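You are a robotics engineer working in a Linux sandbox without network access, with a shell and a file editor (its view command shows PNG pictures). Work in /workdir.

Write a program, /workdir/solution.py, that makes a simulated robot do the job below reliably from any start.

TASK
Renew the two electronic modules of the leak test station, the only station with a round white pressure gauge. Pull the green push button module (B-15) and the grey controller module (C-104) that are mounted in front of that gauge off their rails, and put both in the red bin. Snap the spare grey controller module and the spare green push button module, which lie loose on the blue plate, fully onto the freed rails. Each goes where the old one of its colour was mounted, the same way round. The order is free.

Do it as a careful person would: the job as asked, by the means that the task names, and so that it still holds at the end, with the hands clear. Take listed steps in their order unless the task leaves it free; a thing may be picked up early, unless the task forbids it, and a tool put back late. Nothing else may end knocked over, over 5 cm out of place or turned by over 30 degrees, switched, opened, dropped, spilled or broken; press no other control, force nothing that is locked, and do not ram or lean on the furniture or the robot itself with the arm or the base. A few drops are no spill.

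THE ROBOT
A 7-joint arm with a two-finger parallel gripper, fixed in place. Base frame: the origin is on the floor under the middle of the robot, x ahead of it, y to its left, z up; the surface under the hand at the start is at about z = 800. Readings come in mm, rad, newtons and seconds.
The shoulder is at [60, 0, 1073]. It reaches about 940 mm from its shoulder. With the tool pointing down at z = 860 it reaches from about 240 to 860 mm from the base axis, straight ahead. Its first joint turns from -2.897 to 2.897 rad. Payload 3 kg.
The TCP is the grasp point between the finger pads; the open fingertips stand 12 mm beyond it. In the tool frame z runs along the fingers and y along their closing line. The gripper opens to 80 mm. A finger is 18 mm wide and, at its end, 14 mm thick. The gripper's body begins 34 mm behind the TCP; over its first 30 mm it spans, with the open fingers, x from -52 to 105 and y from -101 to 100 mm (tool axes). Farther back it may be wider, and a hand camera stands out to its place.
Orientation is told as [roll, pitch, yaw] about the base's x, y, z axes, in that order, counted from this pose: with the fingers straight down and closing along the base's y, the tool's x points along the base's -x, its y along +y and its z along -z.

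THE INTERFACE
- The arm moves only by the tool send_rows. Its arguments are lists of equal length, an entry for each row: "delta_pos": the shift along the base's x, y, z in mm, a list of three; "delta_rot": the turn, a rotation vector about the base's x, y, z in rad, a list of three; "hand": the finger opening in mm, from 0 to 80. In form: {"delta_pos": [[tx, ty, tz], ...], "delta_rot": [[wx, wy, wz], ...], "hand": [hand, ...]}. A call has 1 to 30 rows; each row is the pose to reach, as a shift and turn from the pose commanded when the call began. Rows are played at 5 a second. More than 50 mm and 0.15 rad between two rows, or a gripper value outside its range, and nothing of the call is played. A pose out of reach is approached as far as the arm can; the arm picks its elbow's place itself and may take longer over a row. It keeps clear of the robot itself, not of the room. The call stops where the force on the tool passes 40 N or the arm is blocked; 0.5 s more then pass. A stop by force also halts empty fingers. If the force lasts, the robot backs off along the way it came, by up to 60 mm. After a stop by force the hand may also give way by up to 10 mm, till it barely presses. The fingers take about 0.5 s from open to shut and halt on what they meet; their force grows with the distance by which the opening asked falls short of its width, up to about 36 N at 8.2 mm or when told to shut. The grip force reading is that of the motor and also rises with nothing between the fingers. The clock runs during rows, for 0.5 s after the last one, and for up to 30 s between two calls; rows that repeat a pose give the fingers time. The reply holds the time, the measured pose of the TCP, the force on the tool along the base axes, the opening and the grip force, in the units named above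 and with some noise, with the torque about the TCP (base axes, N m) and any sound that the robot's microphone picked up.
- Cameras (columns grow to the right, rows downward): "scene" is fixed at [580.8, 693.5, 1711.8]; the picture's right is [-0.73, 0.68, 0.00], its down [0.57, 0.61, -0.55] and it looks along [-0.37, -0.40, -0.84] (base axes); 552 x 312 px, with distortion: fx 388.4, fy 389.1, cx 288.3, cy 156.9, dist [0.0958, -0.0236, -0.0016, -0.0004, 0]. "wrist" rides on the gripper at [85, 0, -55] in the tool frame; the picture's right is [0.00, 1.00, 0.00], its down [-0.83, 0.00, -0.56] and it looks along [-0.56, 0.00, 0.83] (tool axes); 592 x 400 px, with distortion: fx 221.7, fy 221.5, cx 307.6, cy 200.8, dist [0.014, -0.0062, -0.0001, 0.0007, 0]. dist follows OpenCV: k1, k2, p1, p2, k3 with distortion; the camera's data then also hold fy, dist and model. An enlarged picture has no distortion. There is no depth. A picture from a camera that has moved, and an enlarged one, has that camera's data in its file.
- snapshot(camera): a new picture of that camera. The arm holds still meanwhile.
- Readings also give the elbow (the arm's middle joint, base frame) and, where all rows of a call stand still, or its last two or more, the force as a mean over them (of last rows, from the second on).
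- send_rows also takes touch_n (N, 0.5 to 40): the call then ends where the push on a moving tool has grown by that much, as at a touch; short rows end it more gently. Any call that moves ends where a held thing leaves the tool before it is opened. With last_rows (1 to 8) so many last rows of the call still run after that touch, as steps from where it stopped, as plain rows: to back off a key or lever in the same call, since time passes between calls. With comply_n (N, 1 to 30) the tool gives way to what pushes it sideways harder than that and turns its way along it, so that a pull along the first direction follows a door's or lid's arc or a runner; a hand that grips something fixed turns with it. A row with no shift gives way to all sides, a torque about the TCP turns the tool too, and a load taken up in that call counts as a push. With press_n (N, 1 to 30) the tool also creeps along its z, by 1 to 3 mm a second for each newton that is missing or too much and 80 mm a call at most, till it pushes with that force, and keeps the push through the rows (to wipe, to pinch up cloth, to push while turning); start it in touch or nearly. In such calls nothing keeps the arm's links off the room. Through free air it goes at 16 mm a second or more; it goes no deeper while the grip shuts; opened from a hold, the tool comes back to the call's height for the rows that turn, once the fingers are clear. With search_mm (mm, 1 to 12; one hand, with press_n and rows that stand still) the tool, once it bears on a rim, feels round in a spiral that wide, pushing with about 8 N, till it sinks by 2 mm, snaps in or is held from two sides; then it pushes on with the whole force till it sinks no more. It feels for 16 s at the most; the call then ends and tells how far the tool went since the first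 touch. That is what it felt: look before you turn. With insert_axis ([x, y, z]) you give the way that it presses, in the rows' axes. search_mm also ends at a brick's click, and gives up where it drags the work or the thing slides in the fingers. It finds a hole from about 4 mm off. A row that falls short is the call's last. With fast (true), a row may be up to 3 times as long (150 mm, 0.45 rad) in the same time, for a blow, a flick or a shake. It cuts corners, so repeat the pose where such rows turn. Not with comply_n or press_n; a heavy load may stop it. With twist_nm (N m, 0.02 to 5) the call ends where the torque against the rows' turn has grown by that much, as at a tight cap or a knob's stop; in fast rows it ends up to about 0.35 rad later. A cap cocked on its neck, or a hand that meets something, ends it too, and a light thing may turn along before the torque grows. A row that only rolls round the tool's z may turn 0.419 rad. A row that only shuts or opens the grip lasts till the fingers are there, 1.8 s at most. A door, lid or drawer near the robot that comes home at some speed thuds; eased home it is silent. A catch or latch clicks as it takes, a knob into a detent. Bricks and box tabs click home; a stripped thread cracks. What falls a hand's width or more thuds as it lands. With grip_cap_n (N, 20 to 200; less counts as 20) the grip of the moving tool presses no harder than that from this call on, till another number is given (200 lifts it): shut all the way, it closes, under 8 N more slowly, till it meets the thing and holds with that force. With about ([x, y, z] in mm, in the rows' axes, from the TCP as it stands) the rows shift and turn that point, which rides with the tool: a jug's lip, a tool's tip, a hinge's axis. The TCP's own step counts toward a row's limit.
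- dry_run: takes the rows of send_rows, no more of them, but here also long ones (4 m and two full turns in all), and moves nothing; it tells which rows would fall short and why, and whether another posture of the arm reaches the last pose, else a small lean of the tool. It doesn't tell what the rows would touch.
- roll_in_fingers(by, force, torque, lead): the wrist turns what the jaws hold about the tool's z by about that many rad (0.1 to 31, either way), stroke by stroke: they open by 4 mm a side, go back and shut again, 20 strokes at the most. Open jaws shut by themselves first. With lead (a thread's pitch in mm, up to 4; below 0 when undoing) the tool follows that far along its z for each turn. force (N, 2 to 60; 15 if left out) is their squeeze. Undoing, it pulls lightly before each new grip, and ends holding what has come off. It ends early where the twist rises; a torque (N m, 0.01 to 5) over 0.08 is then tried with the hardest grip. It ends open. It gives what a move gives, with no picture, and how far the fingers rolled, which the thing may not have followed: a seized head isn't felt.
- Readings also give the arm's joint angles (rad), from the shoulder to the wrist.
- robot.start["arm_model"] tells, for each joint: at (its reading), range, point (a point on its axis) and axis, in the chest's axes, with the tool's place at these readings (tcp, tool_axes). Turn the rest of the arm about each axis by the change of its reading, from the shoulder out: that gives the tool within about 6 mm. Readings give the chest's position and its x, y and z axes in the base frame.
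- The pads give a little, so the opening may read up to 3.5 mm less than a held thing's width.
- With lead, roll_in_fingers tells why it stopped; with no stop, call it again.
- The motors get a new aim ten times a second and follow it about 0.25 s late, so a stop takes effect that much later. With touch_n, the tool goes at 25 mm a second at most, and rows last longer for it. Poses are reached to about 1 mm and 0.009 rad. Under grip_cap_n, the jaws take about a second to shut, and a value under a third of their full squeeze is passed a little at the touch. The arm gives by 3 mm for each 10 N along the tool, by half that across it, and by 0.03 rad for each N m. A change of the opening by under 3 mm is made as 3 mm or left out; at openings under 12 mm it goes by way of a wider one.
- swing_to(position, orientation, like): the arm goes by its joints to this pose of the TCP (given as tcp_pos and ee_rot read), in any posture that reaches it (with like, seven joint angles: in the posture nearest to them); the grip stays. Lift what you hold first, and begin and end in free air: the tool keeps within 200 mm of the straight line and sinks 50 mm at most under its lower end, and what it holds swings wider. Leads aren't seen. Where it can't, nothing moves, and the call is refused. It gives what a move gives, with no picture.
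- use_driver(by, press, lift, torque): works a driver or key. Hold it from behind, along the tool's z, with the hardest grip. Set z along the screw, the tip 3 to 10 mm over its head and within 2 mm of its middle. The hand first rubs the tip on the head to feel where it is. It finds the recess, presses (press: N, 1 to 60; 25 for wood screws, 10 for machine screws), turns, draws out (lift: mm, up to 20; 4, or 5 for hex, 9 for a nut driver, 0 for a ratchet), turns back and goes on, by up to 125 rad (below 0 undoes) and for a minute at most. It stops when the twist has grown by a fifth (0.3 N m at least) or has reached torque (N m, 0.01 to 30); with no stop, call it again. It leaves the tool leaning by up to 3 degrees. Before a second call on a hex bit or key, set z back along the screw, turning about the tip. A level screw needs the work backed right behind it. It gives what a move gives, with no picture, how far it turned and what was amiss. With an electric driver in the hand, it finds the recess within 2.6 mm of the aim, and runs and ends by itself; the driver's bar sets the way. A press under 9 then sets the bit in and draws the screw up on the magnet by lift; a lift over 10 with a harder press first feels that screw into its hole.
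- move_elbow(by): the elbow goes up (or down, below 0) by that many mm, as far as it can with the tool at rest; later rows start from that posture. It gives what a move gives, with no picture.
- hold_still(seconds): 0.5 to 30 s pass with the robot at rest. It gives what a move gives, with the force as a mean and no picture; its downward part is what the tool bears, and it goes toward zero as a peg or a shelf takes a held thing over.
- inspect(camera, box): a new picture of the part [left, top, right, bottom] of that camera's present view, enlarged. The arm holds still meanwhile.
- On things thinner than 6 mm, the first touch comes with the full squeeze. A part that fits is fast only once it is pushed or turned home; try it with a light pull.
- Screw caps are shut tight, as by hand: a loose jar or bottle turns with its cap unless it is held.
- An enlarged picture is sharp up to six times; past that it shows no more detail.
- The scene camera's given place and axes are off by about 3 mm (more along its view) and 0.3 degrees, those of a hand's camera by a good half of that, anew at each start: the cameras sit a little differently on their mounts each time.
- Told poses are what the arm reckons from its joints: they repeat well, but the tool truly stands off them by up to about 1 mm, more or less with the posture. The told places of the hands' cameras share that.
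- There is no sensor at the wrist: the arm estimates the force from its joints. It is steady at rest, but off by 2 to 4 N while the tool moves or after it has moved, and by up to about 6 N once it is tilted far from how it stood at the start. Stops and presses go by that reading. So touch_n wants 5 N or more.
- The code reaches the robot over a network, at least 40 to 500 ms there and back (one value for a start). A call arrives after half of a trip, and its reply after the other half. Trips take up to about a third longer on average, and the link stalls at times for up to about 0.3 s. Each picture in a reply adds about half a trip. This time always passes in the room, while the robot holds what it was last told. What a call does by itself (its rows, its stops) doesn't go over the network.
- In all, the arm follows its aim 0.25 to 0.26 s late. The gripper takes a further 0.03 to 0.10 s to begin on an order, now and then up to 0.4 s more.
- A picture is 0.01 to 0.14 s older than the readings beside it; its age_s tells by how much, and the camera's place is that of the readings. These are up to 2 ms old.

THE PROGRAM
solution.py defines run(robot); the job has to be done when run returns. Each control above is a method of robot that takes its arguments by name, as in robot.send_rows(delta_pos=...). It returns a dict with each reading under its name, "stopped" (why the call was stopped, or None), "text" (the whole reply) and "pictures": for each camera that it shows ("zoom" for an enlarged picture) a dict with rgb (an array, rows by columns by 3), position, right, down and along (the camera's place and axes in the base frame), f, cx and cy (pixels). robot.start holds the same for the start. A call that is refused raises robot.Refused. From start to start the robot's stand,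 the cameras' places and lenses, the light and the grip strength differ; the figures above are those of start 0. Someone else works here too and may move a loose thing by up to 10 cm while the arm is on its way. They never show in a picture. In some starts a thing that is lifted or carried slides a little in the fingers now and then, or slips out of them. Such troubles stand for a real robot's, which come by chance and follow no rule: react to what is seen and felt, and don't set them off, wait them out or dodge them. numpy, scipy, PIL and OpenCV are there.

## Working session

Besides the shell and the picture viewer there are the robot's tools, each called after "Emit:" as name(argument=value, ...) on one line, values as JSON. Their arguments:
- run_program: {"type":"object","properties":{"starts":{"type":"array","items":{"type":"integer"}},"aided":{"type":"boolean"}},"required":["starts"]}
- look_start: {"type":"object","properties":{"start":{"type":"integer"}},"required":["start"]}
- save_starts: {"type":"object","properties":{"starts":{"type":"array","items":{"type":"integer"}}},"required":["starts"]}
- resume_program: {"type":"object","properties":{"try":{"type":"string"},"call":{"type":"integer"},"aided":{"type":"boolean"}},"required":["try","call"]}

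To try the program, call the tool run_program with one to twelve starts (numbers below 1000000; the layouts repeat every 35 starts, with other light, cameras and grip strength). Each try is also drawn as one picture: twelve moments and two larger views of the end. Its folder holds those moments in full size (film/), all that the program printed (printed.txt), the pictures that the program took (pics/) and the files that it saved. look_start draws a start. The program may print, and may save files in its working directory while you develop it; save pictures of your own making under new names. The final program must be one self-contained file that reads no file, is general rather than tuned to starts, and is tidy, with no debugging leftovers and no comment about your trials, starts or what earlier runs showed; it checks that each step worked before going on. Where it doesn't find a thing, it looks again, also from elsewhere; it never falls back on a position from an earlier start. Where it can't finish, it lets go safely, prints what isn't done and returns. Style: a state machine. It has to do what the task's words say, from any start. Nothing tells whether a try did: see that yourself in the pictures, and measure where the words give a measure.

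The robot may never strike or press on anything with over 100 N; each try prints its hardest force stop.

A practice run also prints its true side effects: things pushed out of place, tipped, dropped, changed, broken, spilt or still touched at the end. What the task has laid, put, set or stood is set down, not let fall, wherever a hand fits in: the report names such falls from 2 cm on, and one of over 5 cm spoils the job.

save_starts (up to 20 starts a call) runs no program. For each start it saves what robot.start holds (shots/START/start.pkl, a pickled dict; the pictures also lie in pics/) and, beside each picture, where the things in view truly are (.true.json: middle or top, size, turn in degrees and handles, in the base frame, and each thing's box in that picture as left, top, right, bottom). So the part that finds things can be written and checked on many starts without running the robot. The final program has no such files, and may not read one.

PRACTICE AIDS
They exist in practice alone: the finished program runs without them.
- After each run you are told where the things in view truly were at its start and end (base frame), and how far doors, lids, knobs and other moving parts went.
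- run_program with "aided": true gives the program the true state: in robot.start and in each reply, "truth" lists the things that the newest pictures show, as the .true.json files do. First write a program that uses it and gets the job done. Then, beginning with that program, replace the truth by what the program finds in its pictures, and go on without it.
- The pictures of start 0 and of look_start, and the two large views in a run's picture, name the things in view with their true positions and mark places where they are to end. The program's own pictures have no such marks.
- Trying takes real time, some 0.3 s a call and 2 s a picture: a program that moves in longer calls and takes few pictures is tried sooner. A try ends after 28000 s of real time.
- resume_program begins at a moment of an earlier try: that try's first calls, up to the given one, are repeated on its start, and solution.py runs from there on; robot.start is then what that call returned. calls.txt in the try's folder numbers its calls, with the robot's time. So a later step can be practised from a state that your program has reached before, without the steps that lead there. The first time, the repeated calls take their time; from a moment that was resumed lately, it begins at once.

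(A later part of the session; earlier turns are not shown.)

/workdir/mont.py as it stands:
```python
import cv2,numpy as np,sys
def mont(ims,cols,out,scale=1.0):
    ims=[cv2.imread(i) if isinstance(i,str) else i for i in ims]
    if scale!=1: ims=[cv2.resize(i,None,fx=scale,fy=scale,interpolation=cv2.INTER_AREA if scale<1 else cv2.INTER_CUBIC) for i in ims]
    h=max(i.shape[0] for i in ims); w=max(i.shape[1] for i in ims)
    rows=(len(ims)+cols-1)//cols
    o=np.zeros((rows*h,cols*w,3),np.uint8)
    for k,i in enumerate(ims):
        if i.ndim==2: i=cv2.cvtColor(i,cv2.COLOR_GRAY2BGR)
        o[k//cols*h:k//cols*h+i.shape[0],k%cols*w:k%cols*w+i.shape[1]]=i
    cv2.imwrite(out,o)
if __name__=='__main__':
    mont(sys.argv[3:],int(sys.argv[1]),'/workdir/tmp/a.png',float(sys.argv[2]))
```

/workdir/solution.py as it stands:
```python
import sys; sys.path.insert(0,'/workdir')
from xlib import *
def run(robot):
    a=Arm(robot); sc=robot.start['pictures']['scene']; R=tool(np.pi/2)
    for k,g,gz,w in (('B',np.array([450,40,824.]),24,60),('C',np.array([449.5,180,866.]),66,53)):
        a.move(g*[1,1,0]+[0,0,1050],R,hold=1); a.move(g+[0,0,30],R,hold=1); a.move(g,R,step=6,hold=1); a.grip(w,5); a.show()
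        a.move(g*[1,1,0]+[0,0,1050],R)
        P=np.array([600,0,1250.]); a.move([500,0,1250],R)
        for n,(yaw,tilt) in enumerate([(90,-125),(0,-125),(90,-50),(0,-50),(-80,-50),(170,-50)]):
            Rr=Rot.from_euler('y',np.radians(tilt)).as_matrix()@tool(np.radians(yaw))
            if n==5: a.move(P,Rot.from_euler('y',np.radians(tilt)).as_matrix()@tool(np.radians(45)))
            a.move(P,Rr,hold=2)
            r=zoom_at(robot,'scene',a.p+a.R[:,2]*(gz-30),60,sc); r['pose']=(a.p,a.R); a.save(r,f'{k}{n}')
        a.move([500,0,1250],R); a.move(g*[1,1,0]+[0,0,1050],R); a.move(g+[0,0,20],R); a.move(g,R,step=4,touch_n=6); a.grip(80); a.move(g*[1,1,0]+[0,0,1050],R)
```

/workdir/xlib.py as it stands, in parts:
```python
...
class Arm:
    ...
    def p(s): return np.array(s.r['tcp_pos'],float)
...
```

View /workdir/tmp/a.png

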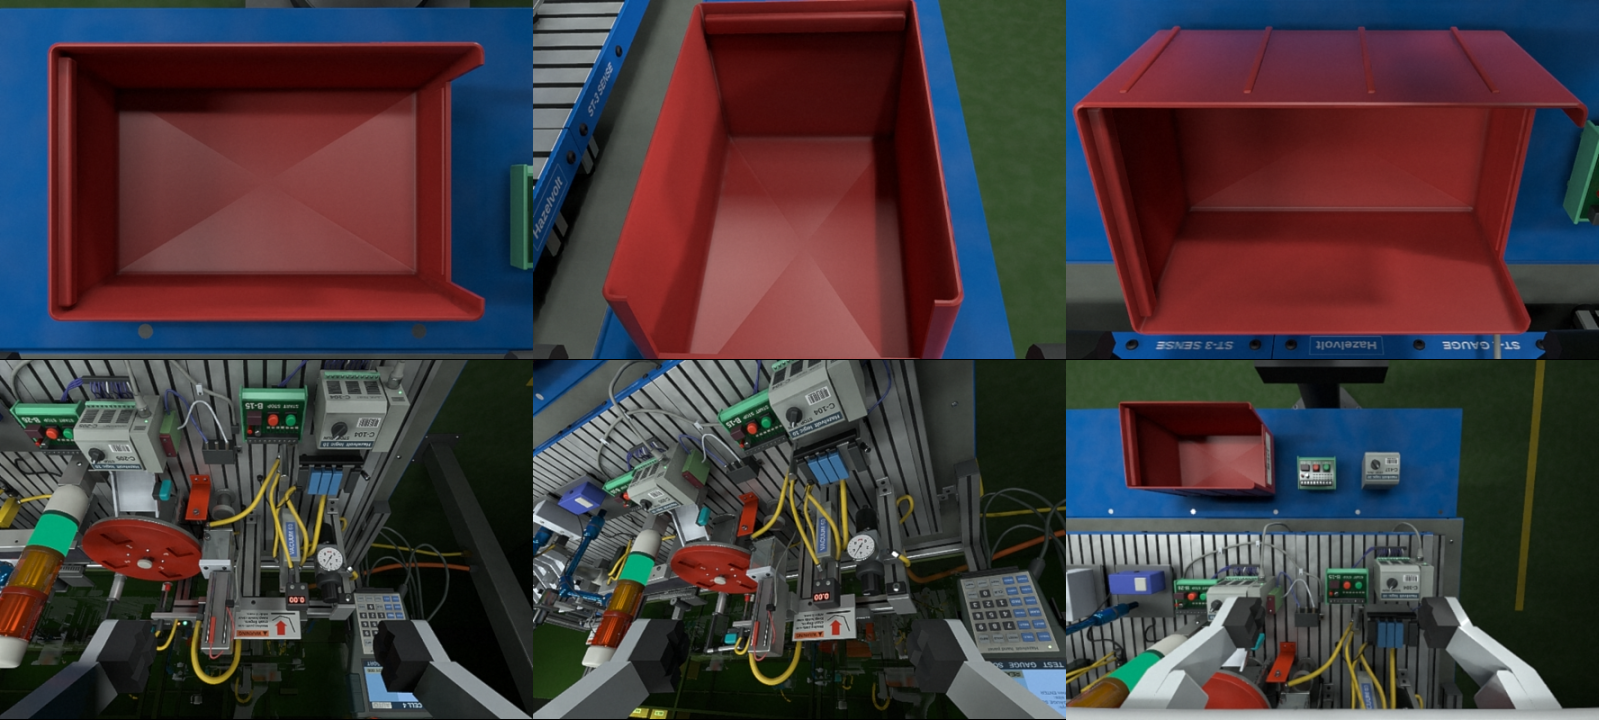

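```bash
cd /workdir/dev
cat > p1_geometry.py <<'E'
"""Renews the push button module and the controller module of the leak test station.

Things are found by laying simple solid models over the hand camera's pictures.
Lengths are in mm, angles in rad, forces in N.
"""
import itertools
from collections import namedtuple

import cv2
import numpy as np
from scipy.ndimage import gaussian_filter
from scipy.spatial import ConvexHull
from scipy.spatial.transform import Rotation

# ---------------------------------------------------------------- geometry

X, Y, Z = np.eye(3)


def turn(vector):
    return Rotation.from_rotvec(vector).as_matrix()


def rotation_vector(matrix):
    return Rotation.from_matrix(matrix).as_rotvec()


def unit(vector):
    return np.asarray(vector, float) / np.linalg.norm(vector)


def bearing(vector):
    return np.arctan2(vector[1], vector[0])


def level_distance(a, b):
    return np.linalg.norm((a - b)[:2])


class Pose:
    """A rigid placement with rotation R and position p; calling it places points."""

    def __init__(self, R=np.eye(3), p=(0, 0, 0)):
        self.R, self.p = np.array(R, float), np.array(p, float)

    def __call__(self, points):
        return np.asarray(points, float) @ self.R.T + self.p

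    def __matmul__(self, other):
        return Pose(self.R @ other.R, self(other.p))

    @property
    def inv(self):
        return Pose(self.R.T, -self.p @ self.R)

    def shifted(self, shift):
        return Pose(self.R, self.p + shift)

    def turned(self, vector, about):
        R = turn(vector)
        return Pose(R @ self.R, R @ (self.p - about) + about)

    def near(self, other, distance, angle):
        return (np.linalg.norm(self.p - other.p) < distance
                and np.linalg.norm(rotation_vector(self.R @ other.R.T)) < angle)


class Prism:
    """A convex outline drawn out from low to high along one axis."""

    def __init__(self, colour, outline, axis, low, high):
        outline = np.array(outline, float)
        n = len(outline)
        sides = (np.roll(outline, -1, 0) - outline)[:, ::-1] * [1, -1]
        outward = np.sign(np.sum(sides * (outline - outline.mean(0)), 1))
        sides *= (outward / np.linalg.norm(sides, axis=1))[:, None]
        i = np.arange(n)
        j = (i + 1) % n
        self.colour = colour
        self.corners = np.r_[np.insert(outline, axis, low, 1), np.insert(outline, axis, high, 1)]
        self.normals = np.r_[np.insert(sides, axis, 0, 1), [-np.eye(3)[axis], np.eye(3)[axis]]]
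        self.offsets = (self.normals @ self.corners.T).max(1)
        self.edges = self.corners[np.r_[np.c_[i, j], np.c_[i, j] + n, np.c_[j, j + n]]]
        self.flanks = self.normals[np.r_[np.c_[i, [n] * n], np.c_[i, [n + 1] * n], np.c_[i, j]]]


def box(colour, x, y, z):
    return Prism(colour, [(x[0], y[0]), (x[1], y[0]), (x[1], y[1]), (x[0], y[1])], 2, *sorted(z))


def rod(colour, x, y, radius, z):
    angles = np.arange(14) * np.pi / 7
    return Prism(colour, np.c_[x + radius * np.cos(angles), y + radius * np.sin(angles)], 2, *z)


class Shape:
    """A rigid thing made of prisms, with points strung along its edges."""

    def __init__(self, parts, spacing=2.):
        self.parts, self.spacing = parts, spacing
        self.colours = np.array([part.colour for part in parts], float)
        self.corners, self.normals, self.offsets, edges, flanks = (
            np.concatenate([getattr(part, name) for part in parts])
            for name in ('corners', 'normals', 'offsets', 'edges', 'flanks'))
        self.firsts = np.cumsum([0] + [len(part.offsets) for part in parts[:-1]])
        self.middle = (self.corners.min(0) + self.corners.max(0)) / 2
        self.radius = np.linalg.norm(self.corners - self.middle, axis=1).max()
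        spans = edges[:, 1] - edges[:, 0]
        lengths = np.linalg.norm(spans, axis=1)
        counts = np.round(lengths / spacing).astype(int)
        edge = np.repeat(np.arange(len(edges)), counts)
        shares = np.concatenate([(np.arange(count) + .5) / count for count in counts if count])
        self.points = edges[edge, 0] + spans[edge] * shares[:, None]
        self.tangents = spans[edge] / lengths[edge, None]
        self.flanks = flanks[edge]

    def cast(self, origin, rays):
        """Where each ray first hits, in ray lengths (inf for a miss), and which part."""
        slope = np.float32(self.normals @ rays.T)
        slope[np.abs(slope) < 1e-7] = 1e-7
        t = np.float32(self.offsets - self.normals @ origin)[:, None] / slope
        enter = np.maximum.reduceat(np.where(slope < 0, t, -np.inf), self.firsts)
        leave = np.minimum.reduceat(np.where(slope > 0, t, np.inf), self.firsts)
        enter[(enter >= leave) | (enter <= 0)] = np.inf
        return enter.min(0), enter.argmin(0)

    def gap(self, points):
        """The least distance of the points from the shape; negative inside it."""
        points = points[np.linalg.norm(points - self.middle, axis=1) < self.radius + 30]
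        heights = self.normals @ points.T - self.offsets[:, None]
        return np.maximum.reduceat(heights, self.firsts).min(initial=30)

    def bottom(self, pose):
        return pose(self.corners)[:, 2].min()

    def stood(self, R, spot):
        """The pose with rotation R that has the shape's middle over the spot and its bottom on it."""
        pose = Pose(R, spot - R @ self.middle)
        return pose.shifted(Z * (spot[2] - self.bottom(pose)))


def clearance(shape, pose, others):
    """The least distance between a placed shape and some other (shape, pose) pairs."""
    least = np.inf
    for other, place in others:
        relative = place.inv @ pose
        least = min(least, other.gap(relative(shape.points)), shape.gap(relative.inv(other.points)))
    return least


E
cat > p2_models.py <<'E'
# ---------------------------------------------------------------- models
# A module's axes: z up from its feet, x to its back, y along its rail.

GREEN, BOARD, LIME = (45, 84, 64), (6, 32, 15), (5, 75, 42)
RED, BIN_RED, PLUM = (108, 26, 17), (105, 24, 26), (42, 27, 30)
DARK, GREY, WHITE, BAND = (31, 32, 31), (82, 85, 82), (125, 126, 123), (28, 43, 52)


def feet(colour, inner, reach):
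    """The ribs that clasp the rail."""
    return [box(colour, (-inner - 4.8, -inner), (-reach, reach), (0, 5.7)),
            box(colour, (inner, inner + 4.8), (-reach, -5.3), (0, 5.7)),
            box(colour, (inner, inner + 4.8), (5.3, reach), (0, 5.7))]


BUTTON_MODULE = Shape([
    Prism(GREEN, [(-28, 5.7), (28, 5.7), (35.6, 15.6), (35.6, 30.9), (32.6, 31.6), (-30.4, 31.6),
                  (-35.6, 26.7), (-35.6, 15.6)], 1, -40.1, 40.1),
    *[box(GREEN, (-36.2, 36.2), (side * 40.1, side * 43), (9.8, 32.9)) for side in (-1, 1)],
    box(BOARD, (-28.3, 31.5), (-40.1, 40.1), (31.6, 33)),
    box(DARK, (18.7, 29.6), (-35.8, 35.8), (33, 43.4)),
    box(PLUM, (-15.5, -2.4), (-33.8, -15.2), (33, 45.9)),
    *[box(DARK, (-16.5, -1.3), (y - 7.6, y + 7.6), (33, 38.8)) for y in (0, 22.9)],
    rod(RED, -8.9, 0, 6.7, (38.8, 46.3)),
    rod(LIME, -8.9, 22.9, 6.7, (38.8, 46.3)),
    rod(DARK, 8.5, -20, 4.2, (33, 49.1)),
    rod(RED, 8.5, -31, 3.1, (33, 45)),
    *feet(GREEN, 18.4, 40)])

CONTROLLER = Shape([
    Prism(GREY, [(-32, 5.7), (32, 5.7), (32, 76), (27.3, 81.7), (-23.9, 81.7), (-32, 71.8)], 1, -34.7, 34.7),
    box(BAND, (14.7, 24.7), (-33, 33), (81.7, 81.8)),
    box(WHITE, (-17.9, -5.6), (5.3, 30.8), (81.7, 81.8)),
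    rod(DARK, -3.9, -14.8, 9.4, (81.7, 86.5)),
    box(GREEN, (-37.7, -32), (-32, 32), (21.8, 28.7)),
    *feet(GREY, 18.8, 33)])

BIN_FLOOR = 4
BIN = Shape([
    box(BIN_RED, (-70.5, 70.5), (-113, 113), (0, BIN_FLOOR)),
    *[Prism(BIN_RED, [(side * 68, 0), (side * 70.5, 0), (side * 75, 125), (side * 72.5, 125)], 1, -116, 116)
      for side in (-1, 1)],
    Prism(BIN_RED, [(-110.5, 0), (-113, 0), (-117.5, 125), (-115, 125)], 0, -72.5, 72.5),
    Prism(BIN_RED, [(110.5, 0), (113, 0), (115.5, 65), (113, 65)], 0, -70.5, 70.5),
    *[box(BIN_RED, (side * 62, side * 72.5), (113.5, 117), (65, 125)) for side in (-1, 1)],
    box(BIN_RED, (-69, 69), (-114, -105), (109, 117))], spacing=4)


def fingers(opening):
    parts = []
    for side in (-1, 1):
        pad, plate, back, base, knee, elbow = side * (opening / 2 + np.array([.2, 9, 14.4, 11.7, 15.4, 26]))
        parts += [box(DARK, (-9.3, 9.3), (pad, plate), (-4.8, 10)),
                  box(WHITE, (-9.3, 9.3), (plate, back), (-4.8, 10)),
                  Prism(WHITE, [(plate, -4.8), (back, -4.8), (elbow, -20.5), (knee, -20.5)], 0, -9.3, 9.3),
                  box(WHITE, (-10.3, 10.3), (base, elbow), (-36, -23.5))]
    return parts


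PALM = box(WHITE, (-21, 21), (-101, 101), (-105, -34))
WRIST = [Prism(DARK, [(76, -63), (96, -50), (110, -70), (90, -84)], 1, -18, 18),
         box(DARK, (21, 90), (-8, 8), (-95, -72)),
         box(DARK, (-52, -21), (-20, 20), (-82, -46)),
         box(WHITE, (-50, 50), (-50, 50), (-260, -105))]


def hand(opening):
    return Shape(fingers(opening) + [PALM] + WRIST, spacing=5)


E
cat > p3_vision.py <<'E'
# ---------------------------------------------------------------- vision

def tone(rgb):
    return np.log(np.float32(rgb) + 12)


class View:
    """A picture without distortion, its camera, and the (shape, pose) pairs that may hide things in it."""

    def __init__(self, picture, shift=(0, 0, 0), blockers=()):
        self.pose = Pose(np.c_[picture['right'], picture['down'], picture['along']], picture['position'])
        self.pose = self.pose.shifted(shift)
        self.blockers = list(blockers)
        self.focus = np.array([picture['f'], picture.get('fy', picture['f'])], float)
        self.centre = np.array([picture['cx'], picture['cy']], float)
        self.rgb = np.ascontiguousarray(picture['rgb'])
        if 'dist' in picture:
            camera = np.r_[np.c_[np.diag(self.focus), self.centre], [Z]]
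            self.rgb = cv2.undistort(self.rgb, camera, np.array(picture['dist'], float))
        self.size = np.array(self.rgb.shape[1::-1])

    def project(self, points):
        local = self.pose.inv(points)
        return local[..., :2] / np.maximum(local[..., 2:], 1) * self.focus + self.centre

    def rays(self, pixels):
        return np.insert((pixels - self.centre) / self.focus, 2, 1, -1) @ self.pose.R.T

    def at_height(self, pixels, z):
        rays = self.rays(pixels)
        return self.pose.p + rays * (z - self.pose.p[2]) / np.minimum(rays[..., 2:], -1e-3)

    def scale(self, points):
        """Millimetres per pixel at these points."""
        return self.pose.inv(points)[..., 2] / self.focus[0]

    def shows(self, points):
        pixels = self.project(points)
        return np.all((pixels > 4) & (pixels < self.size - 5), -1)

    def cast(self, shape, pose, rays):
        return shape.cast(pose.inv(self.pose.p), rays @ pose.R)

    def blocked_at(self, rays):
        return np.min([np.full(len(rays), np.inf)] + [self.cast(*other, rays)[0] for other in self.blockers], 0)


def visible_edges(shape, pose, view):
    """The edge points in view: their places, their pixels and the edges' normals in the picture."""
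    points = pose(shape.points)
    facing = np.einsum('nij,nj->ni', shape.flanks, shape.points - pose.inv(view.pose.p)) < 0
    sharp = np.sum(shape.flanks[:, 0] * shape.flanks[:, 1], 1) < .85
    keep = np.flatnonzero((facing[:, 0] ^ facing[:, 1] | facing[:, 0] & sharp) & view.shows(points))
    rays = points[keep] - view.pose.p
    keep = keep[view.cast(shape, pose, rays)[0] > 1 - .5 / np.linalg.norm(rays, axis=1)]
    pixels = view.project(points[keep])
    along = view.project(points[keep] + .1 * shape.tangents[keep] @ pose.R.T) - pixels
    return points[keep], pixels, along[:, ::-1] * [1, -1] / (np.linalg.norm(along, axis=1)[:, None] + 1e-9)


def match_edges(shape, pose, view, reach):
    """Seeks each model edge across itself; gives its points, their gradients, offsets in mm and weights."""
    points, pixels, normals = visible_edges(shape, pose, view)
    free = view.blocked_at(points - view.pose.p) > 1
    points, pixels, normals = points[free], pixels[free], normals[free]
    if len(points) < 10:
        return np.zeros((0, 3)), np.zeros((0, 3)), np.zeros(0), np.zeros(0)
    scale = view.scale(points)
    across = .6 * normals / scale[:, None]
    (before, first), (after, second) = (view.cast(shape, pose, view.rays(pixels + side * across))
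                                        for side in (-1, 1))
    expected = (tone(shape.colours[second]) - tone(shape.colours[first])) * np.isfinite(before + after)[:, None]
    contrast = np.linalg.norm(expected, axis=1)[:, None]

    pitch = max(reach / 8 / np.median(scale), .5)
    steps = np.arange(-13, 14) * pitch
    image = cv2.GaussianBlur(tone(view.rgb), (0, 0), max(.9 * pitch, .6))
    lines = pixels[:, None] + steps[:, None] * normals[:, None]
    profile = np.mean([cv2.remap(image, np.float32(lines + side * across[:, None, ::-1] * [1, -1]), None,
                                 cv2.INTER_LINEAR, borderMode=cv2.BORDER_REPLICATE) for side in (-1, 0, 1)], 0)
    change = profile[:, 2:] - profile[:, :-2]
    strength = np.where(contrast > .6, np.einsum('nkc,nc->nk', change, expected / (contrast + 1e-9)).clip(0),
                        np.linalg.norm(change, axis=2))
    left, middle, right, steps = strength[:, :-2], strength[:, 1:-1], strength[:, 2:], steps[2:-2]
    merit = (middle >= left) * (middle > right) * np.sqrt(middle) * np.exp(-(steps / (8 * pitch)) ** 2)
    best = merit.argmax(1)
    a, b, c = (values[np.arange(len(best)), best] for values in (left, middle, right))
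    offsets = (steps[best] + pitch * np.clip(.5 * (a - c) / (a - 2 * b + c - 1e-9), -.5, .5)) * scale
    weights = np.clip((b - .03) / .1, 0, 1) * (merit.max(1) > 0)
    local = view.pose.inv(points)
    gradients = np.c_[normals, -np.sum(normals * local[:, :2], 1) / local[:, 2]] @ view.pose.R.T
    return points, gradients, offsets, weights


ANY_WAY, SHIFT_ONLY, STANDING = [0, 1, 2, 3, 4, 5], [0, 1, 2], [0, 1, 2, 5]


def fit(shape, pose, views, reaches=(4, 2.5, 1.5, 1, 1), freedom=ANY_WAY):
    """Moves the model's edges onto the pictures' edges; gives the pose and the share of edges matched."""
    for reach in reaches:
        about = pose(shape.middle)
        points, gradients, offsets, weights = map(
            np.concatenate, zip(*(match_edges(shape, pose, view, reach) for view in views)))
        if len(points) < 30:
            return pose, 0.
        J = np.c_[gradients, np.cross(points - about, gradients) / shape.radius]
        J *= np.isin(np.arange(6), freedom)
        misses = offsets
        for width in (1, .7, .5, .35, .3, .3):
            trust = weights / (1 + (misses / (width * reach)) ** 2) ** 2
            step = np.linalg.solve(J.T @ (J * trust[:, None]) + .5 * np.eye(6), J.T @ (offsets * trust))
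            misses = offsets - J @ step
        pose = pose.turned(step[3:] / shape.radius, about).shifted(step[:3])
    return pose, np.mean(weights * np.exp(-.5 * (misses / (.4 * reach)) ** 2))


class Evidence:
    """Coarse maps of a view that tell how well a shape's colours and edges suit each place."""
    MARGIN = 60

    def __init__(self, shape, view, cell):
        self.shape, self.view = Shape(shape.parts, 2 * shape.spacing), view
        size = np.round(view.size / max(cell, 1)).astype(int)
        self.cell = view.size / size
        image = tone(cv2.resize(view.rgb, size, interpolation=cv2.INTER_AREA))
        bins = np.int32((image - tone(0)) / .2)
        counts = np.zeros((16, 16, 16))
        np.add.at(counts, tuple(bins.T), 1 / (size.prod() * .2 ** 3))
        common = gaussian_filter(counts, .6)[tuple(bins.T)].T + .02
        maps = []
        shades = np.linspace(-1, 1, 11)
        shares = np.exp(-.5 * (shades / .45) ** 2)
        for colour in shape.colours:
            likely = sum(share * np.exp(-.5 * np.sum((image - tone(colour * np.exp(shade))) ** 2, 2) / .13 ** 2)
                         for shade, share in zip(shades, shares / shares.sum())) / (2.5 * .13) ** 3
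            maps.append(np.log(.2 + .8 * likely / common).clip(max=2))
        gy, gx = np.gradient(image, axis=(0, 1))
        energy = np.sum(gx * gx + gy * gy, 2) + .08 ** 2
        maps += [gaussian_filter(np.sum(term, 2) / energy, .6) for term in (gx * gx - gy * gy, 2 * gx * gy)]
        rays = view.rays(self.pixels(self.grid((0, 0), size)))
        free = np.isinf(view.blocked_at(rays)).reshape(size).T
        self.maps = np.pad(np.float32(maps) * free, [(0, 0)] + [(self.MARGIN, self.MARGIN)] * 2)

    @staticmethod
    def grid(low, high):
        return np.mgrid[low[0]:high[0], low[1]:high[1]].reshape(2, -1).T

    def pixels(self, cells):
        return (cells + .5) * self.cell - .5

    def cells(self, pixels):
        return np.int32(np.floor((pixels + .5) / self.cell))

    def slide(self, pose, span):
        """Slides the shape level by up to span mm to where it suits best; gives the score and the pose."""
        shape, view, middle = self.shape, self.view, pose(self.shape.middle)
        size = self.cell[0] * view.scale(middle)
        outline = self.cells(view.project(pose(shape.corners)).clip(0, view.size - 1))
        cells = self.grid(outline.min(0), outline.max(0) + 1)
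        depth, parts = view.cast(shape, pose, view.rays(self.pixels(cells)))
        cells, parts = cells[np.isfinite(depth)], parts[np.isfinite(depth)]
        _, pixels, normals = visible_edges(shape, pose, view)
        edges = self.cells(pixels)
        reach = min(int(span / size), self.MARGIN)
        windows = np.lib.stride_tricks.sliding_window_view(self.maps, (2 * reach + 1,) * 2, (1, 2))
        (u, v), (eu, ev) = cells.T + self.MARGIN - reach, edges.T + self.MARGIN - reach
        nx, ny = np.float32(normals.T)
        colour = windows[parts, v, u].sum(0) * size ** 2
        lines = (np.tensordot(nx * nx - ny * ny, windows[-2, ev, eu], 1)
                 + np.tensordot(2 * nx * ny, windows[-1, ev, eu], 1)) * shape.spacing
        scores = (colour / 12 + lines) / shape.radius
        shift = np.array(np.unravel_index(scores.argmax(), scores.shape))[::-1] - reach
        return scores.max(), pose.shifted(view.at_height(view.project(middle) + shift * self.cell, middle[2]) - middle)


def search(shape, view, spots, rotations, span):
    """The likeliest distinct poses of a shape that stands near one of the spots, best first."""
    spots = [spot for spot in spots if view.shows(spot + Z * shape.middle[2])]
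    if not spots:
        return []
    evidence = Evidence(shape, view, shape.radius / 22 / np.median(view.scale(spots)))
    tried = [evidence.slide(shape.stood(R, spot), span) for spot in spots for R in rotations]
    found = []
    for _, pose in sorted(tried, key=lambda trial: -trial[0]):
        if not any(np.linalg.norm(pose(shape.middle) - other(shape.middle)) < 60
                   and pose.near(other, np.inf, .5) for other in found):
            found.append(pose)
        if len(found) == 12:
            break
    polished = [max((evidence.slide(pose.turned(Z * yaw, pose(shape.middle)).shifted(rise * sight), 12)
                     for yaw in np.linspace(-.14, .14, 5) for rise in (-.04, 0, .04)), key=lambda trial: trial[0])
                for pose in found for sight in [view.pose.p - pose(shape.middle)]]
    return sorted(polished, key=lambda trial: -trial[0])


E
cat > build.py <<'E'
import glob,sys,os
os.chdir('/workdir/dev')
src=''.join(open(f).read() for f in sorted(glob.glob('p[0-9]_*.py'))).rstrip()+'\n'
open('prog.py','w').write(src)
if len(sys.argv)>1:
    tail='' if sys.argv[1]=='final' else ''.join(open(f).read() for f in sys.argv[1:])
    open('/workdir/solution.py','w').write(src+tail)
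E
cat > dv.py <<'E'
import pickle,glob,sys,time,json,os
sys.path.insert(0,'/workdir')
os.system('python3 /workdir/dev/build.py')
from prog import *
from mont import mont
np.set_printoptions(linewidth=200,suppress=True)
NAME={'B':'push button module','C':'controller module','bin':'reject bin'}
S={'B':BUTTON_MODULE,'C':CONTROLLER,'bin':BIN}
def tcp(r): return Pose(r['pose'][1],r['pose'][0])
def load(path):
    r=pickle.load(open(path,'rb')); bl=[(Shape(fingers(r['pose'][2])+[PALM],5),tcp(r))] if 'pose' in r and len(r['pose'])>2 else []
    return r,View(list(r['pictures'].values())[0],blockers=bl)
def true_pose(t,k):
    R=turn(Z*np.radians(t['yaw']+(180 if k=='bin' else 90))); c=np.array(t['centre'],float)
    return Pose(R,c-R@{'B':[0,0,24.7],'C':[-2.9,0,40.8],'bin':[0,0,62.3]}[k])
def nearest(r,k,p):
    return min([t for t in r['truth'] if t['name']==NAME[k]],key=lambda t:np.linalg.norm(np.array(t['centre'])-p))
def draw(shape,pose,view,up=1,img=None,col=(255,0,255)):
    pts,pixels,_=visible_edges(shape,pose,view); pixels=pixels[view.blocked_at(pts-view.pose.p)>1]
    if img is None: img=cv2.resize(view.rgb[:,:,::-1],None,fx=up,fy=up,interpolation=cv2.INTER_CUBIC)
    for u,v in np.round((pixels+.5)*up-.5).astype(int): img[v:v+(2 if up>1 else 1),u:u+(2 if up>1 else 1)]=col
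    return img
def err(T,P,sh):
    d=T.inv@P; return (d(sh.middle)-sh.middle).round(1),np.degrees(rotation_vector(d.R)).round(1)
E
cat > t4.py <<'E'
from dv import *
yaws=[turn(Z*a) for a in np.arange(24)*np.pi/12+.1]
for s in map(int,sys.argv[1:]):
    r,v=load(f'../runs/011_start{s}/01_survey_z.pkl')
    b=true_pose(nearest(r,'bin',np.zeros(3)),'bin'); W=Pose(b.R,b.p*[1,1,0]-b.R@[425,-180,0])
    for k in 'BC':
        spots=[W([x,y,z]) for x in (580,680,780) for y in (-130,-30,70,170,270) for z in (810,850,890,930)]
        t=time.time(); F=search(S[k],v,spots,yaws,55); out=[]
        for sc,P in F[:4]:
            P2,q=fit(S[k],P,[v],(6,4,2.5,2,2),STANDING); T=true_pose(nearest(r,k,P.p),k); e=err(T,P2,S[k])
            out.append('%.1f q%.2f %s %d'%(sc,q,W.inv(P2.p).round().astype(int),e[1][2]))
        print(s,k,'%.0fs'%(time.time()-t),' | '.join(out))
E
export OMP_NUM_THREADS=1; python3 t4.py 0 1 3 > a.txt & sleep 1; python3 t4.py 4 5 6 >b.txt; wait; cat a.txt b.txt
```

```text
0 B 15s 23.4 q0.60 [694 108 876] 0 | 13.6 q0.41 [702 110 866] -179 | 12.6 q0.42 [678 107 898] 0 | 11.8 q0.48 [ 714 -194  878] 0
0 C 9s 15.7 q0.78 [672 200 877] 0 | 15.5 q0.67 [ 711 -106  877] 0 | 12.3 q0.34 [702 219 832] 6 | 12.2 q0.39 [698 -97 891] 7
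1 B 14s 24.8 q0.60 [689 108 876] 0 | 15.2 q0.39 [702 111 861] -179 | 14.6 q0.40 [668 106 907] 1 | 11.5 q0.46 [ 711 -195  879] 0
1 C 10s 16.5 q0.64 [ 708 -107  878] 0 | 15.6 q0.26 [ 829 -129  812] -179 | 15.2 q0.26 [ 806 -122  834] -179 | 14.7 q0.73 [667 200 877] 0
3 B 14s 27.0 q0.67 [693 106 873] 0 | 15.5 q0.43 [700 108 864] -179 | 15.4 q0.32 [710 111 849] 12 | 13.9 q0.37 [668 105 910] -1
3 C 10s 15.7 q0.70 [ 712 -109  873] 0 | 15.7 q0.80 [672 198 873] 0 | 11.3 q0.40 [700 214 834] 4 | 11.1 q0.32 [ 747 -133  832] 16
4 B 14s 22.9 q0.63 [690 110 877] 0 | 14.4 q0.43 [695 111 871] -179 | 13.9 q0.40 [668 108 909] 2 | 10.6 q0.49 [ 712 -193  879] 0
4 C 9s 15.0 q0.79 [667 202 879] 0 | 14.9 q0.70 [ 708 -105  878] 0 | 12.6 q0.20 [ 810 -108  869] 81 | 11.8 q0.18 [ 812 -110  868] -99
5 B 14s 24.0 q0.60 [695 109 874] 0 | 14.6 q0.40 [706 112 861] -179 | 13.5 q0.42 [679 108 896] 0 | 11.7 q0.48 [ 715 -193  877] 0
5 C 10s 17.0 q0.77 [673 201 875] 0 | 16.1 q0.68 [ 711 -106  876] 0 | 12.4 q0.38 [701 215 831] 2 | 12.4 q0.29 [ 749 -126  832] 11
6 B 14s 22.8 q0.58 [697 109 872] 0 | 14.1 q0.42 [712 113 855] -179 | 12.7 q0.37 [675 108 905] 0 | 10.7 q0.30 [702 109 865] -11
6 C 10s 17.2 q0.77 [674 201 875] 0 | 14.4 q0.69 [ 714 -106  874] 0 | 12.5 q0.35 [703 219 831] 6 | 11.4 q0.51 [673 201 876] -179
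```

```bash
cd /workdir/dev && cat > t5.py <<'E'
from dv import *
yaws=[turn(Z*a) for a in np.arange(24)*np.pi/12+.1]
ims=[]
for s in map(int,sys.argv[1:]):
    r,v=load(f'../runs/011_start{s}/01_survey.pkl')
    b=true_pose(nearest(r,'bin',np.zeros(3)),'bin'); W=Pose(b.R,b.p*[1,1,0]-b.R@[425,-180,0])
    for k in ('bin','B','C'):
        step=100 if k!='bin' else 160
        spots=[W([x,y,800]) for x in np.arange(370,520,step) for y in np.arange(-350,350,step)]
        t=time.time(); F=search(S[k],v,spots,yaws,step*.55); out=[]
        for sc,P in F[:3]:
            P2,q=fit(S[k],P,[v],(8,5,3,3,3),STANDING); T=true_pose(nearest(r,k,P.p),k); e=err(T,P2,S[k])
            out.append('%.1f q%.2f %s %d'%(sc,q,W.inv(P2.p).round().astype(int),e[1][2]))
        print(s,k,'%.0fs'%(time.time()-t),' | '.join(out))
E
cat > t6.py <<'E'
from dv import *
ims=[]
for i in range(3):
    r,v=load(f'../runs/009_start2/c{i}.pkl'); T=Pose(p=(425,-180,800)); P,q=fit(BIN,T,[v],(5,3,2,2)); print(err(T,P,BIN),q); ims.append(draw(BIN,P,v))
for n in ('04_B_carry','05_B_overbin','16_C_overbin'):
    r,v=load(f'../runs/011_start0/{n}.pkl'); k=n[3]
    v.blockers.append((S[k],tcp(r)@Pose(np.array([[0,-1,0],[-1,0,0],[0,0,-1.]]),(-8,0,24) if k=='B' else (0,0,66))))
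    T=true_pose(nearest(r,'bin',np.zeros(3)),'bin'); P,q=fit(BIN,T,[v],(5,3,2,2),STANDING); print(err(T,P,BIN),q); ims.append(draw(BIN,P,v))
mont(ims,3,'../tmp/a.png')
E
export OMP_NUM_THREADS=1; python3 t5.py 0 1 3 4 > a.txt & sleep 1; python3 t6.py >b.txt; wait; cat a.txt b.txt
```

```text
0 bin 1s -2.8 q0.19 [ 299 -103  784] -175 | -3.1 q0.26 [ 304 -411  782] -163 | -4.0 q0.25 [ 306 -414  784] 16
0 B 7s 17.0 q0.68 [450  40 800] 0 | 11.4 q0.43 [450  41 808] 179 | 1.8 q0.28 [450  38 782] -9
0 C 4s 20.3 q0.71 [450 179 806] 0 | 13.5 q0.49 [451 179 805] 178 | 11.7 q0.34 [456 184 786] -10
1 bin 2s 1.6 q0.27 [ 389 -244  783] 90 | -0.6 q0.23 [ 390 -239  786] -89 | -0.8 q0.32 [ 303 -220  778] 11
1 B 8s 17.0 q0.64 [445  38 804] 0 | 9.2 q0.35 [447  39 807] 178 | 0.5 q0.28 [447  35 783] -8
1 C 4s 20.6 q0.68 [444 177 808] 0 | 13.4 q0.46 [445 177 806] 179 | 13.3 q0.36 [450 182 787] -10
3 bin 1s -2.0 q0.21 [ 307 -409  782] -162 | -2.8 q0.22 [ 307 -407  782] 17 | -4.4 q0.10 [ 305 -140  785] -163
3 B 6s 16.8 q0.72 [450  37 797] 0 | 10.6 q0.47 [450  38 800] 179 | 0.4 q0.64 [450  37 792] 0
3 C 4s 18.1 q0.74 [450 177 801] 0 | 11.4 q0.49 [450 177 801] 179 | 9.7 q0.36 [455 181 783] -9
4 bin 1s -0.4 q0.52 [ 300 -208  784] 0 | -1.0 q0.32 [ 298 -199  780] 175 | -1.1 q0.26 [ 379 -123  808] 85
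4 B 6s 18.1 q0.67 [446  40 804] 0 | 11.1 q0.43 [445  41 810] -180 | 1.4 q0.29 [445  37 783] -14
4 C 4s 21.2 q0.73 [445 179 809] 0 | 14.6 q0.49 [446 179 808] 179 | 12.9 q0.36 [451 183 789] -12
(array([-0. , -1.2,  2.1]), array([ 0.3, -0. , -0.1])) 0.7617504902791992
(array([ 0.6, -1.1,  0.5]), array([ 0.2, -0.1,  0.1])) 0.6947239050786963
(array([-2.3, -0.3,  3.7]), array([0.5, 0.1, 0. ])) 0.6358311177561562
(array([0., 0., 0.]), array([0., 0., 0.])) 0.0
(array([ 0.7, -0.1,  1.2]), array([ 0. ,  0. , -0.2])) 0.709633790604813
(array([0.6, 0.4, 1.8]), array([0. , 0. , 0.1])) 0.6382589393982797
```

View /workdir/tmp/a.png

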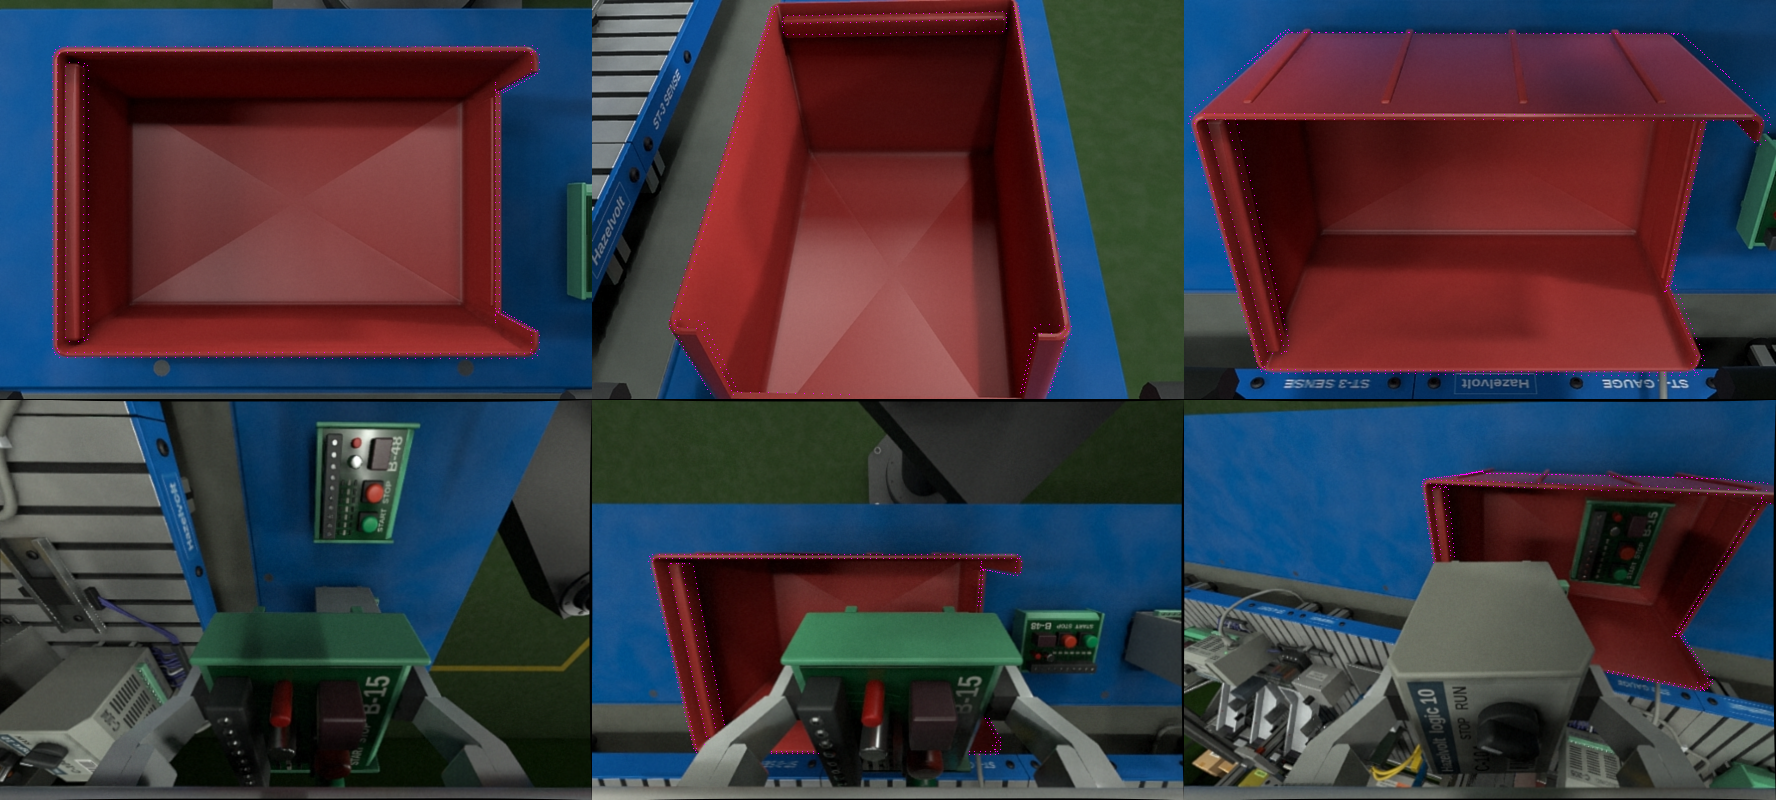

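```bash
cd /workdir/dev && cat > t7.py <<'E'
from dv import *
for s in (0,1,3,4,5,6,7,8):
    r,v=load(f'../runs/011_start{s}/01_survey.pkl'); T=true_pose(nearest(r,'bin',np.zeros(3)),'bin')
    g=np.mgrid[0:592:3,0:400:3].reshape(2,-1).T; d,p=v.cast(BIN,T,v.rays(g)); g=g[np.isfinite(d)]; c=v.rgb[g[:,1],g[:,0]].astype(float); o=np.argsort(c[:,1])
    print(s,[np.median(c[o[int(len(o)*a):int(len(o)*(a+.1))]],0).astype(int).tolist() for a in(.05,.3,.55,.8)])
E
python3 t7.py
```

```text
0 [[44, 3, 2], [72, 15, 13], [109, 44, 42], [140, 68, 67]]
1 [[37, 2, 2], [82, 14, 12], [130, 43, 43], [159, 63, 59]]
3 [[45, 3, 3], [73, 16, 14], [110, 41, 40], [140, 65, 64]]
4 [[44, 2, 2], [66, 10, 8], [100, 34, 31], [135, 58, 54]]
5 [[36, 2, 2], [58, 13, 13], [89, 36, 37], [113, 60, 61]]
6 [[43, 3, 3], [67, 15, 15], [105, 40, 41], [129, 67, 71]]
7 [[44, 3, 2], [90, 17, 15], [140, 49, 47], [167, 67, 62]]
8 [[45, 3, 2], [70, 15, 14], [109, 42, 42], [135, 60, 59]]
```

```bash
cd /workdir/dev && cat > t8.py <<'E'
from dv import *
ims=[]
for n in ('01_survey','01_survey_z'):
  for s in (0,1,3,4,5,6,7,8,9,10,11,12):
    r,v=load(f'../runs/011_start{s}/{n}.pkl'); b=true_pose(nearest(r,'bin',np.zeros(3)),'bin'); W=Pose(b.R,b.p*[1,1,0]-b.R@[425,-180,0])
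    g=W([851,201,1035]); u=v.project(g); h=40/v.scale(g)
    c=cv2.getRectSubPix(v.rgb,(int(2*h),int(2*h)),tuple(map(float,u)))
    ims.append(cv2.resize(c[:,:,::-1],(140,140),interpolation=cv2.INTER_CUBIC))
  print(1/v.scale(g))
mont(ims,12,'../tmp/a.png')
E
python3 t8.py
```

```text
0.487336734082216
0.9382148485281567
```

View /workdir/tmp/a.png

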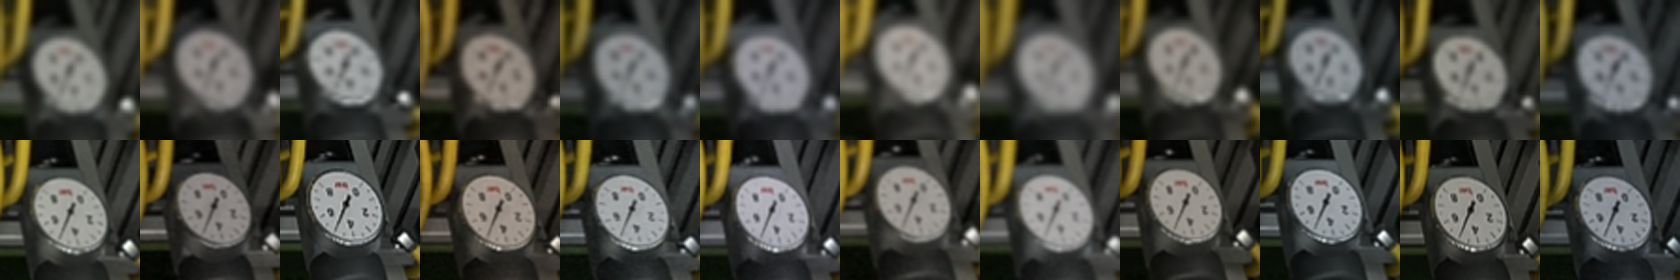

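```bash
cd /workdir/dev && python3 - <<'E'
s=open('p2_models.py').read()
s=s.replace("RED, BIN_RED, PLUM = (108, 26, 17), (105, 24, 26), (42, 27, 30)","RED, BIN_RED, PLUM = (108, 22, 13), (66, 5, 4), (42, 27, 30)")
open('p2_models.py','w').write(s)
s=open('p3_vision.py').read()
a=s.index("        maps = []\n"); b=s.index("        gy, gx = np.gradient")
s=s[:a]+'''        suits = {colour: np.log(.2 + .8 * likelihood(image, colour) / common).clip(max=2)
                 for colour in {part.colour for part in shape.parts}}
        maps = [suits[part.colour] for part in shape.parts]
'''+s[b:]
s=s.replace('''class Evidence:''','''def likelihood(image, colour):
    """How likely a surface of this colour gives each pixel's tone, in any shade and with any sheen."""
    total = weights = 0
    for shade, (sheen, share) in itertools.product(np.linspace(-1, 1, 11), ((0, 6), (12, 2), (30, 1), (55, 1))):
        weight = share * np.exp(-.5 * (shade / .45) ** 2)
        miss = image - tone(np.multiply(colour, np.exp(shade)) + sheen)
        total, weights = total + weight * np.exp(-.5 * np.sum(miss ** 2, 2) / .13 ** 2), weights + weight
    return total / weights / (2.5 * .13) ** 3


class Evidence:''')
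s=s.replace('''ANY_WAY, SHIFT_ONLY, STANDING = [0, 1, 2, 3, 4, 5], [0, 1, 2], [0, 1, 2, 5]
''','''ANY_WAY = np.eye(6)     # rows of shift and turn that a fit may combine
SHIFTING, STANDING = ANY_WAY[:3], ANY_WAY[[0, 1, 2, 5]]
''')
s=s.replace('''        J = np.c_[gradients, np.cross(points - about, gradients) / shape.radius]
        J *= np.isin(np.arange(6), freedom)
''','''        J = np.c_[gradients, np.cross(points - about, gradients) / shape.radius] @ freedom.T @ freedom
''')
s+='''DIAL_WIDTH = 38.5
Dial = namedtuple('Dial', 'merit place marked')


def dials(view):
    """Round white patches with a darker hub, best first, placed by their size as if they were the gauge."""
    pale = view.rgb.min(2)
    cells = np.dstack(np.meshgrid(*[np.linspace(-1.4, 1.4, 57)] * 2))
    ring = np.linalg.norm(cells, axis=2)
    found = []
    for level in range(50, 230, 10):
        for contour in cv2.findContours(np.uint8(pale > level), cv2.RETR_LIST, cv2.CHAIN_APPROX_NONE)[0]:
            if len(contour) < 24:
                continue
            centre, axes, angle = cv2.fitEllipse(contour)
            if not min(axes) > max(8, .5 * max(axes)):
                continue
            stretch = turn(Z * np.radians(angle))[:2, :2] * axes / 2
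            rough = np.std(np.linalg.norm((contour[:, 0] - centre) @ np.linalg.inv(stretch).T, axis=1))
            if rough > .07:
                continue
            disc = cv2.remap(pale, np.float32(cells @ stretch.T + centre), None, cv2.INTER_LINEAR)
            disc = disc / max(np.percentile(disc[ring < .85], 75), 1)
            rim, hub = np.median(disc[(ring > 1.15) & (ring < 1.4)]), disc[ring < .2].min()
            rays = view.rays(contour[::1 + len(contour) // 80, 0])
            rays /= np.linalg.norm(rays, axis=1)[:, None]
            distance = DIAL_WIDTH / (np.arccos((rays @ rays.T).min()) + .5 / view.focus[0])
            if rim < .7 and hub < .9 and 200 < distance < 1000:
                marks = cv2.connectedComponents(np.uint8((disc < .8) & (ring < .8)))[0] - 1
                found.append(Dial(2 - rim - hub - 10 * rough, view.pose.p + distance * unit(view.rays(np.array(centre))),
                                  marks >= 4 and hub < .7 and np.median(disc[ring < .8]) > .85))
    distinct = []
    for dial in sorted(found, key=lambda dial: -dial.merit):
        if all(np.linalg.norm(view.project(dial.place) - view.project(other.place)) > 10 for other in distinct):
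            distinct.append(dial)
    return distinct


def plate_points(view, z):
    """Points of the largest blue area in the view, taken to lie at height z."""
    red, green, blue = np.moveaxis(tone(cv2.blur(view.rgb, (3, 3))), 2, 0)
    mask = cv2.morphologyEx(np.uint8((blue - red > .8) & (blue - green > .25)), cv2.MORPH_OPEN, np.ones((5, 5)))
    count, labels, stats, _ = cv2.connectedComponentsWithStats(mask)
    if count < 2:
        return np.zeros((0, 3))
    return view.at_height(np.argwhere(labels == 1 + stats[1:, cv2.CC_STAT_AREA].argmax())[:, ::-1], z)


'''
open('p3_vision.py','w').write(s)
E
cat > t9.py <<'E'
from dv import *
for s in (0,1,3,4,5,6,7,8,9,10,11,12):
  out=[]
  for n in ('01_survey','01_survey_z'):
    r,v=load(f'../runs/011_start{s}/{n}.pkl'); b=true_pose(nearest(r,'bin',np.zeros(3)),'bin'); W=Pose(b.R,b.p*[1,1,0]-b.R@[425,-180,0])
    D=dials(v); out.append(str(len(D))+' '+' '.join('%.1f%s%s'%(d.merit,W.inv(d.place).round().astype(int),'M' if d.marked else '') for d in D[:2]))
    if n=='01_survey': p=W.inv(plate_points(v,800)); out.append(str(np.percentile(p[:,:2],[.3,99.7],axis=0).T.ravel().round()))
  print(s,' | '.join(out))
E
export OMP_NUM_THREADS=1; python3 t5.py 0 1 3 > a.txt & sleep 1; python3 t9.py >b.txt; wait; cat a.txt b.txt
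```

```text
0 bin 1s 25.0 q0.22 [ 376 -235  785] 90 | 22.9 q0.25 [ 379 -237  784] -89 | 22.7 q0.23 [ 378 -200  783] 41
0 B 7s 30.8 q0.68 [450  40 800] 0 | 20.9 q0.43 [450  41 808] 179 | 13.9 q0.27 [450  38 782] -10
0 C 4s 23.0 q0.71 [450 179 806] 0 | 14.7 q0.49 [451 179 805] 178 | 14.3 q0.34 [456 184 786] -10
1 bin 1s 22.0 q0.20 [ 376 -239  787] 91 | 20.7 q0.23 [ 364 -208  787] 34 | 20.3 q0.24 [ 368 -235  783] -80
1 B 6s 29.0 q0.64 [445  38 804] 0 | 18.2 q0.41 [449  38 798] -179 | 11.0 q0.29 [447  35 783] -7
1 C 4s 23.4 q0.68 [444 177 808] 0 | 15.8 q0.36 [450 182 787] -10 | 14.7 q0.46 [445 177 806] 179
3 bin 1s 21.7 q0.22 [ 377 -235  788] 90 | 19.3 q0.23 [ 378 -234  788] -89 | 18.7 q0.24 [ 388 -193  786] -12
3 B 6s 30.0 q0.72 [450  37 797] 0 | 20.0 q0.47 [450  38 800] 179 | 11.9 q0.70 [450  37 794] 0
3 C 4s 21.2 q0.74 [450 177 801] 0 | 12.5 q0.36 [455 181 783] -9 | 12.4 q0.49 [450 177 801] 179
0 1 0.8[ 830  194 1049]M | [ 329.  551. -316.  379.] | 3 1.5[ 514  116 1002] 1.3[ 850  200 1038]M
1 2 1.3[ 736   78 1188] 0.7[ 812  191 1055]M | [ 331.  548. -574.  377.] | 1 1.3[ 839  200 1040]M
3 1 0.9[ 828  192 1046]M | [ 330.  550. -234.  374.] | 1 1.3[ 833  194 1043]M
4 1 0.7[ 815  194 1055]M | [328. 546. -96. 380.] | 1 1.2[ 842  203 1041]M
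5 1 0.7[ 808  189 1059]M | [ 327.  551. -585.  378.] | 3 1.3[ 528  143 1006] 1.2[ 844  200 1039]M
6 1 0.6[ 835  197 1045] | [ 328.  553. -581.  378.] | 2 1.3[ 850  202 1036]M 0.8[ 491  143 1082]
7 1 0.6[ 799  188 1059] | [ 329.  545. -205.  376.] | 1 1.1[ 819  194 1048]M
8 1 0.5[ 801  188 1062] | [ 329.  549. -101.  382.] | 2 1.4[547 135 960] 1.0[ 856  206 1033]M
9 1 0.7[ 819  189 1049]M | [ 328.  548. -112.  375.] | 2 1.2[ 843  197 1036]M 0.8[ 492  141 1079]
10 1 0.8[ 820  190 1049]M | [ 328.  548. -580.  375.] | 1 1.3[ 829  193 1044]M
11 1 0.8[ 823  192 1052]M | [ 328.  553. -584.  375.] | 1 1.4[ 848  200 1037]M
12 1 0.8[ 814  192 1056]M | [ 328.  553. -585.  380.] | 2 1.3[ 841  201 1041]M 0.8[ 488  139 1092]
```

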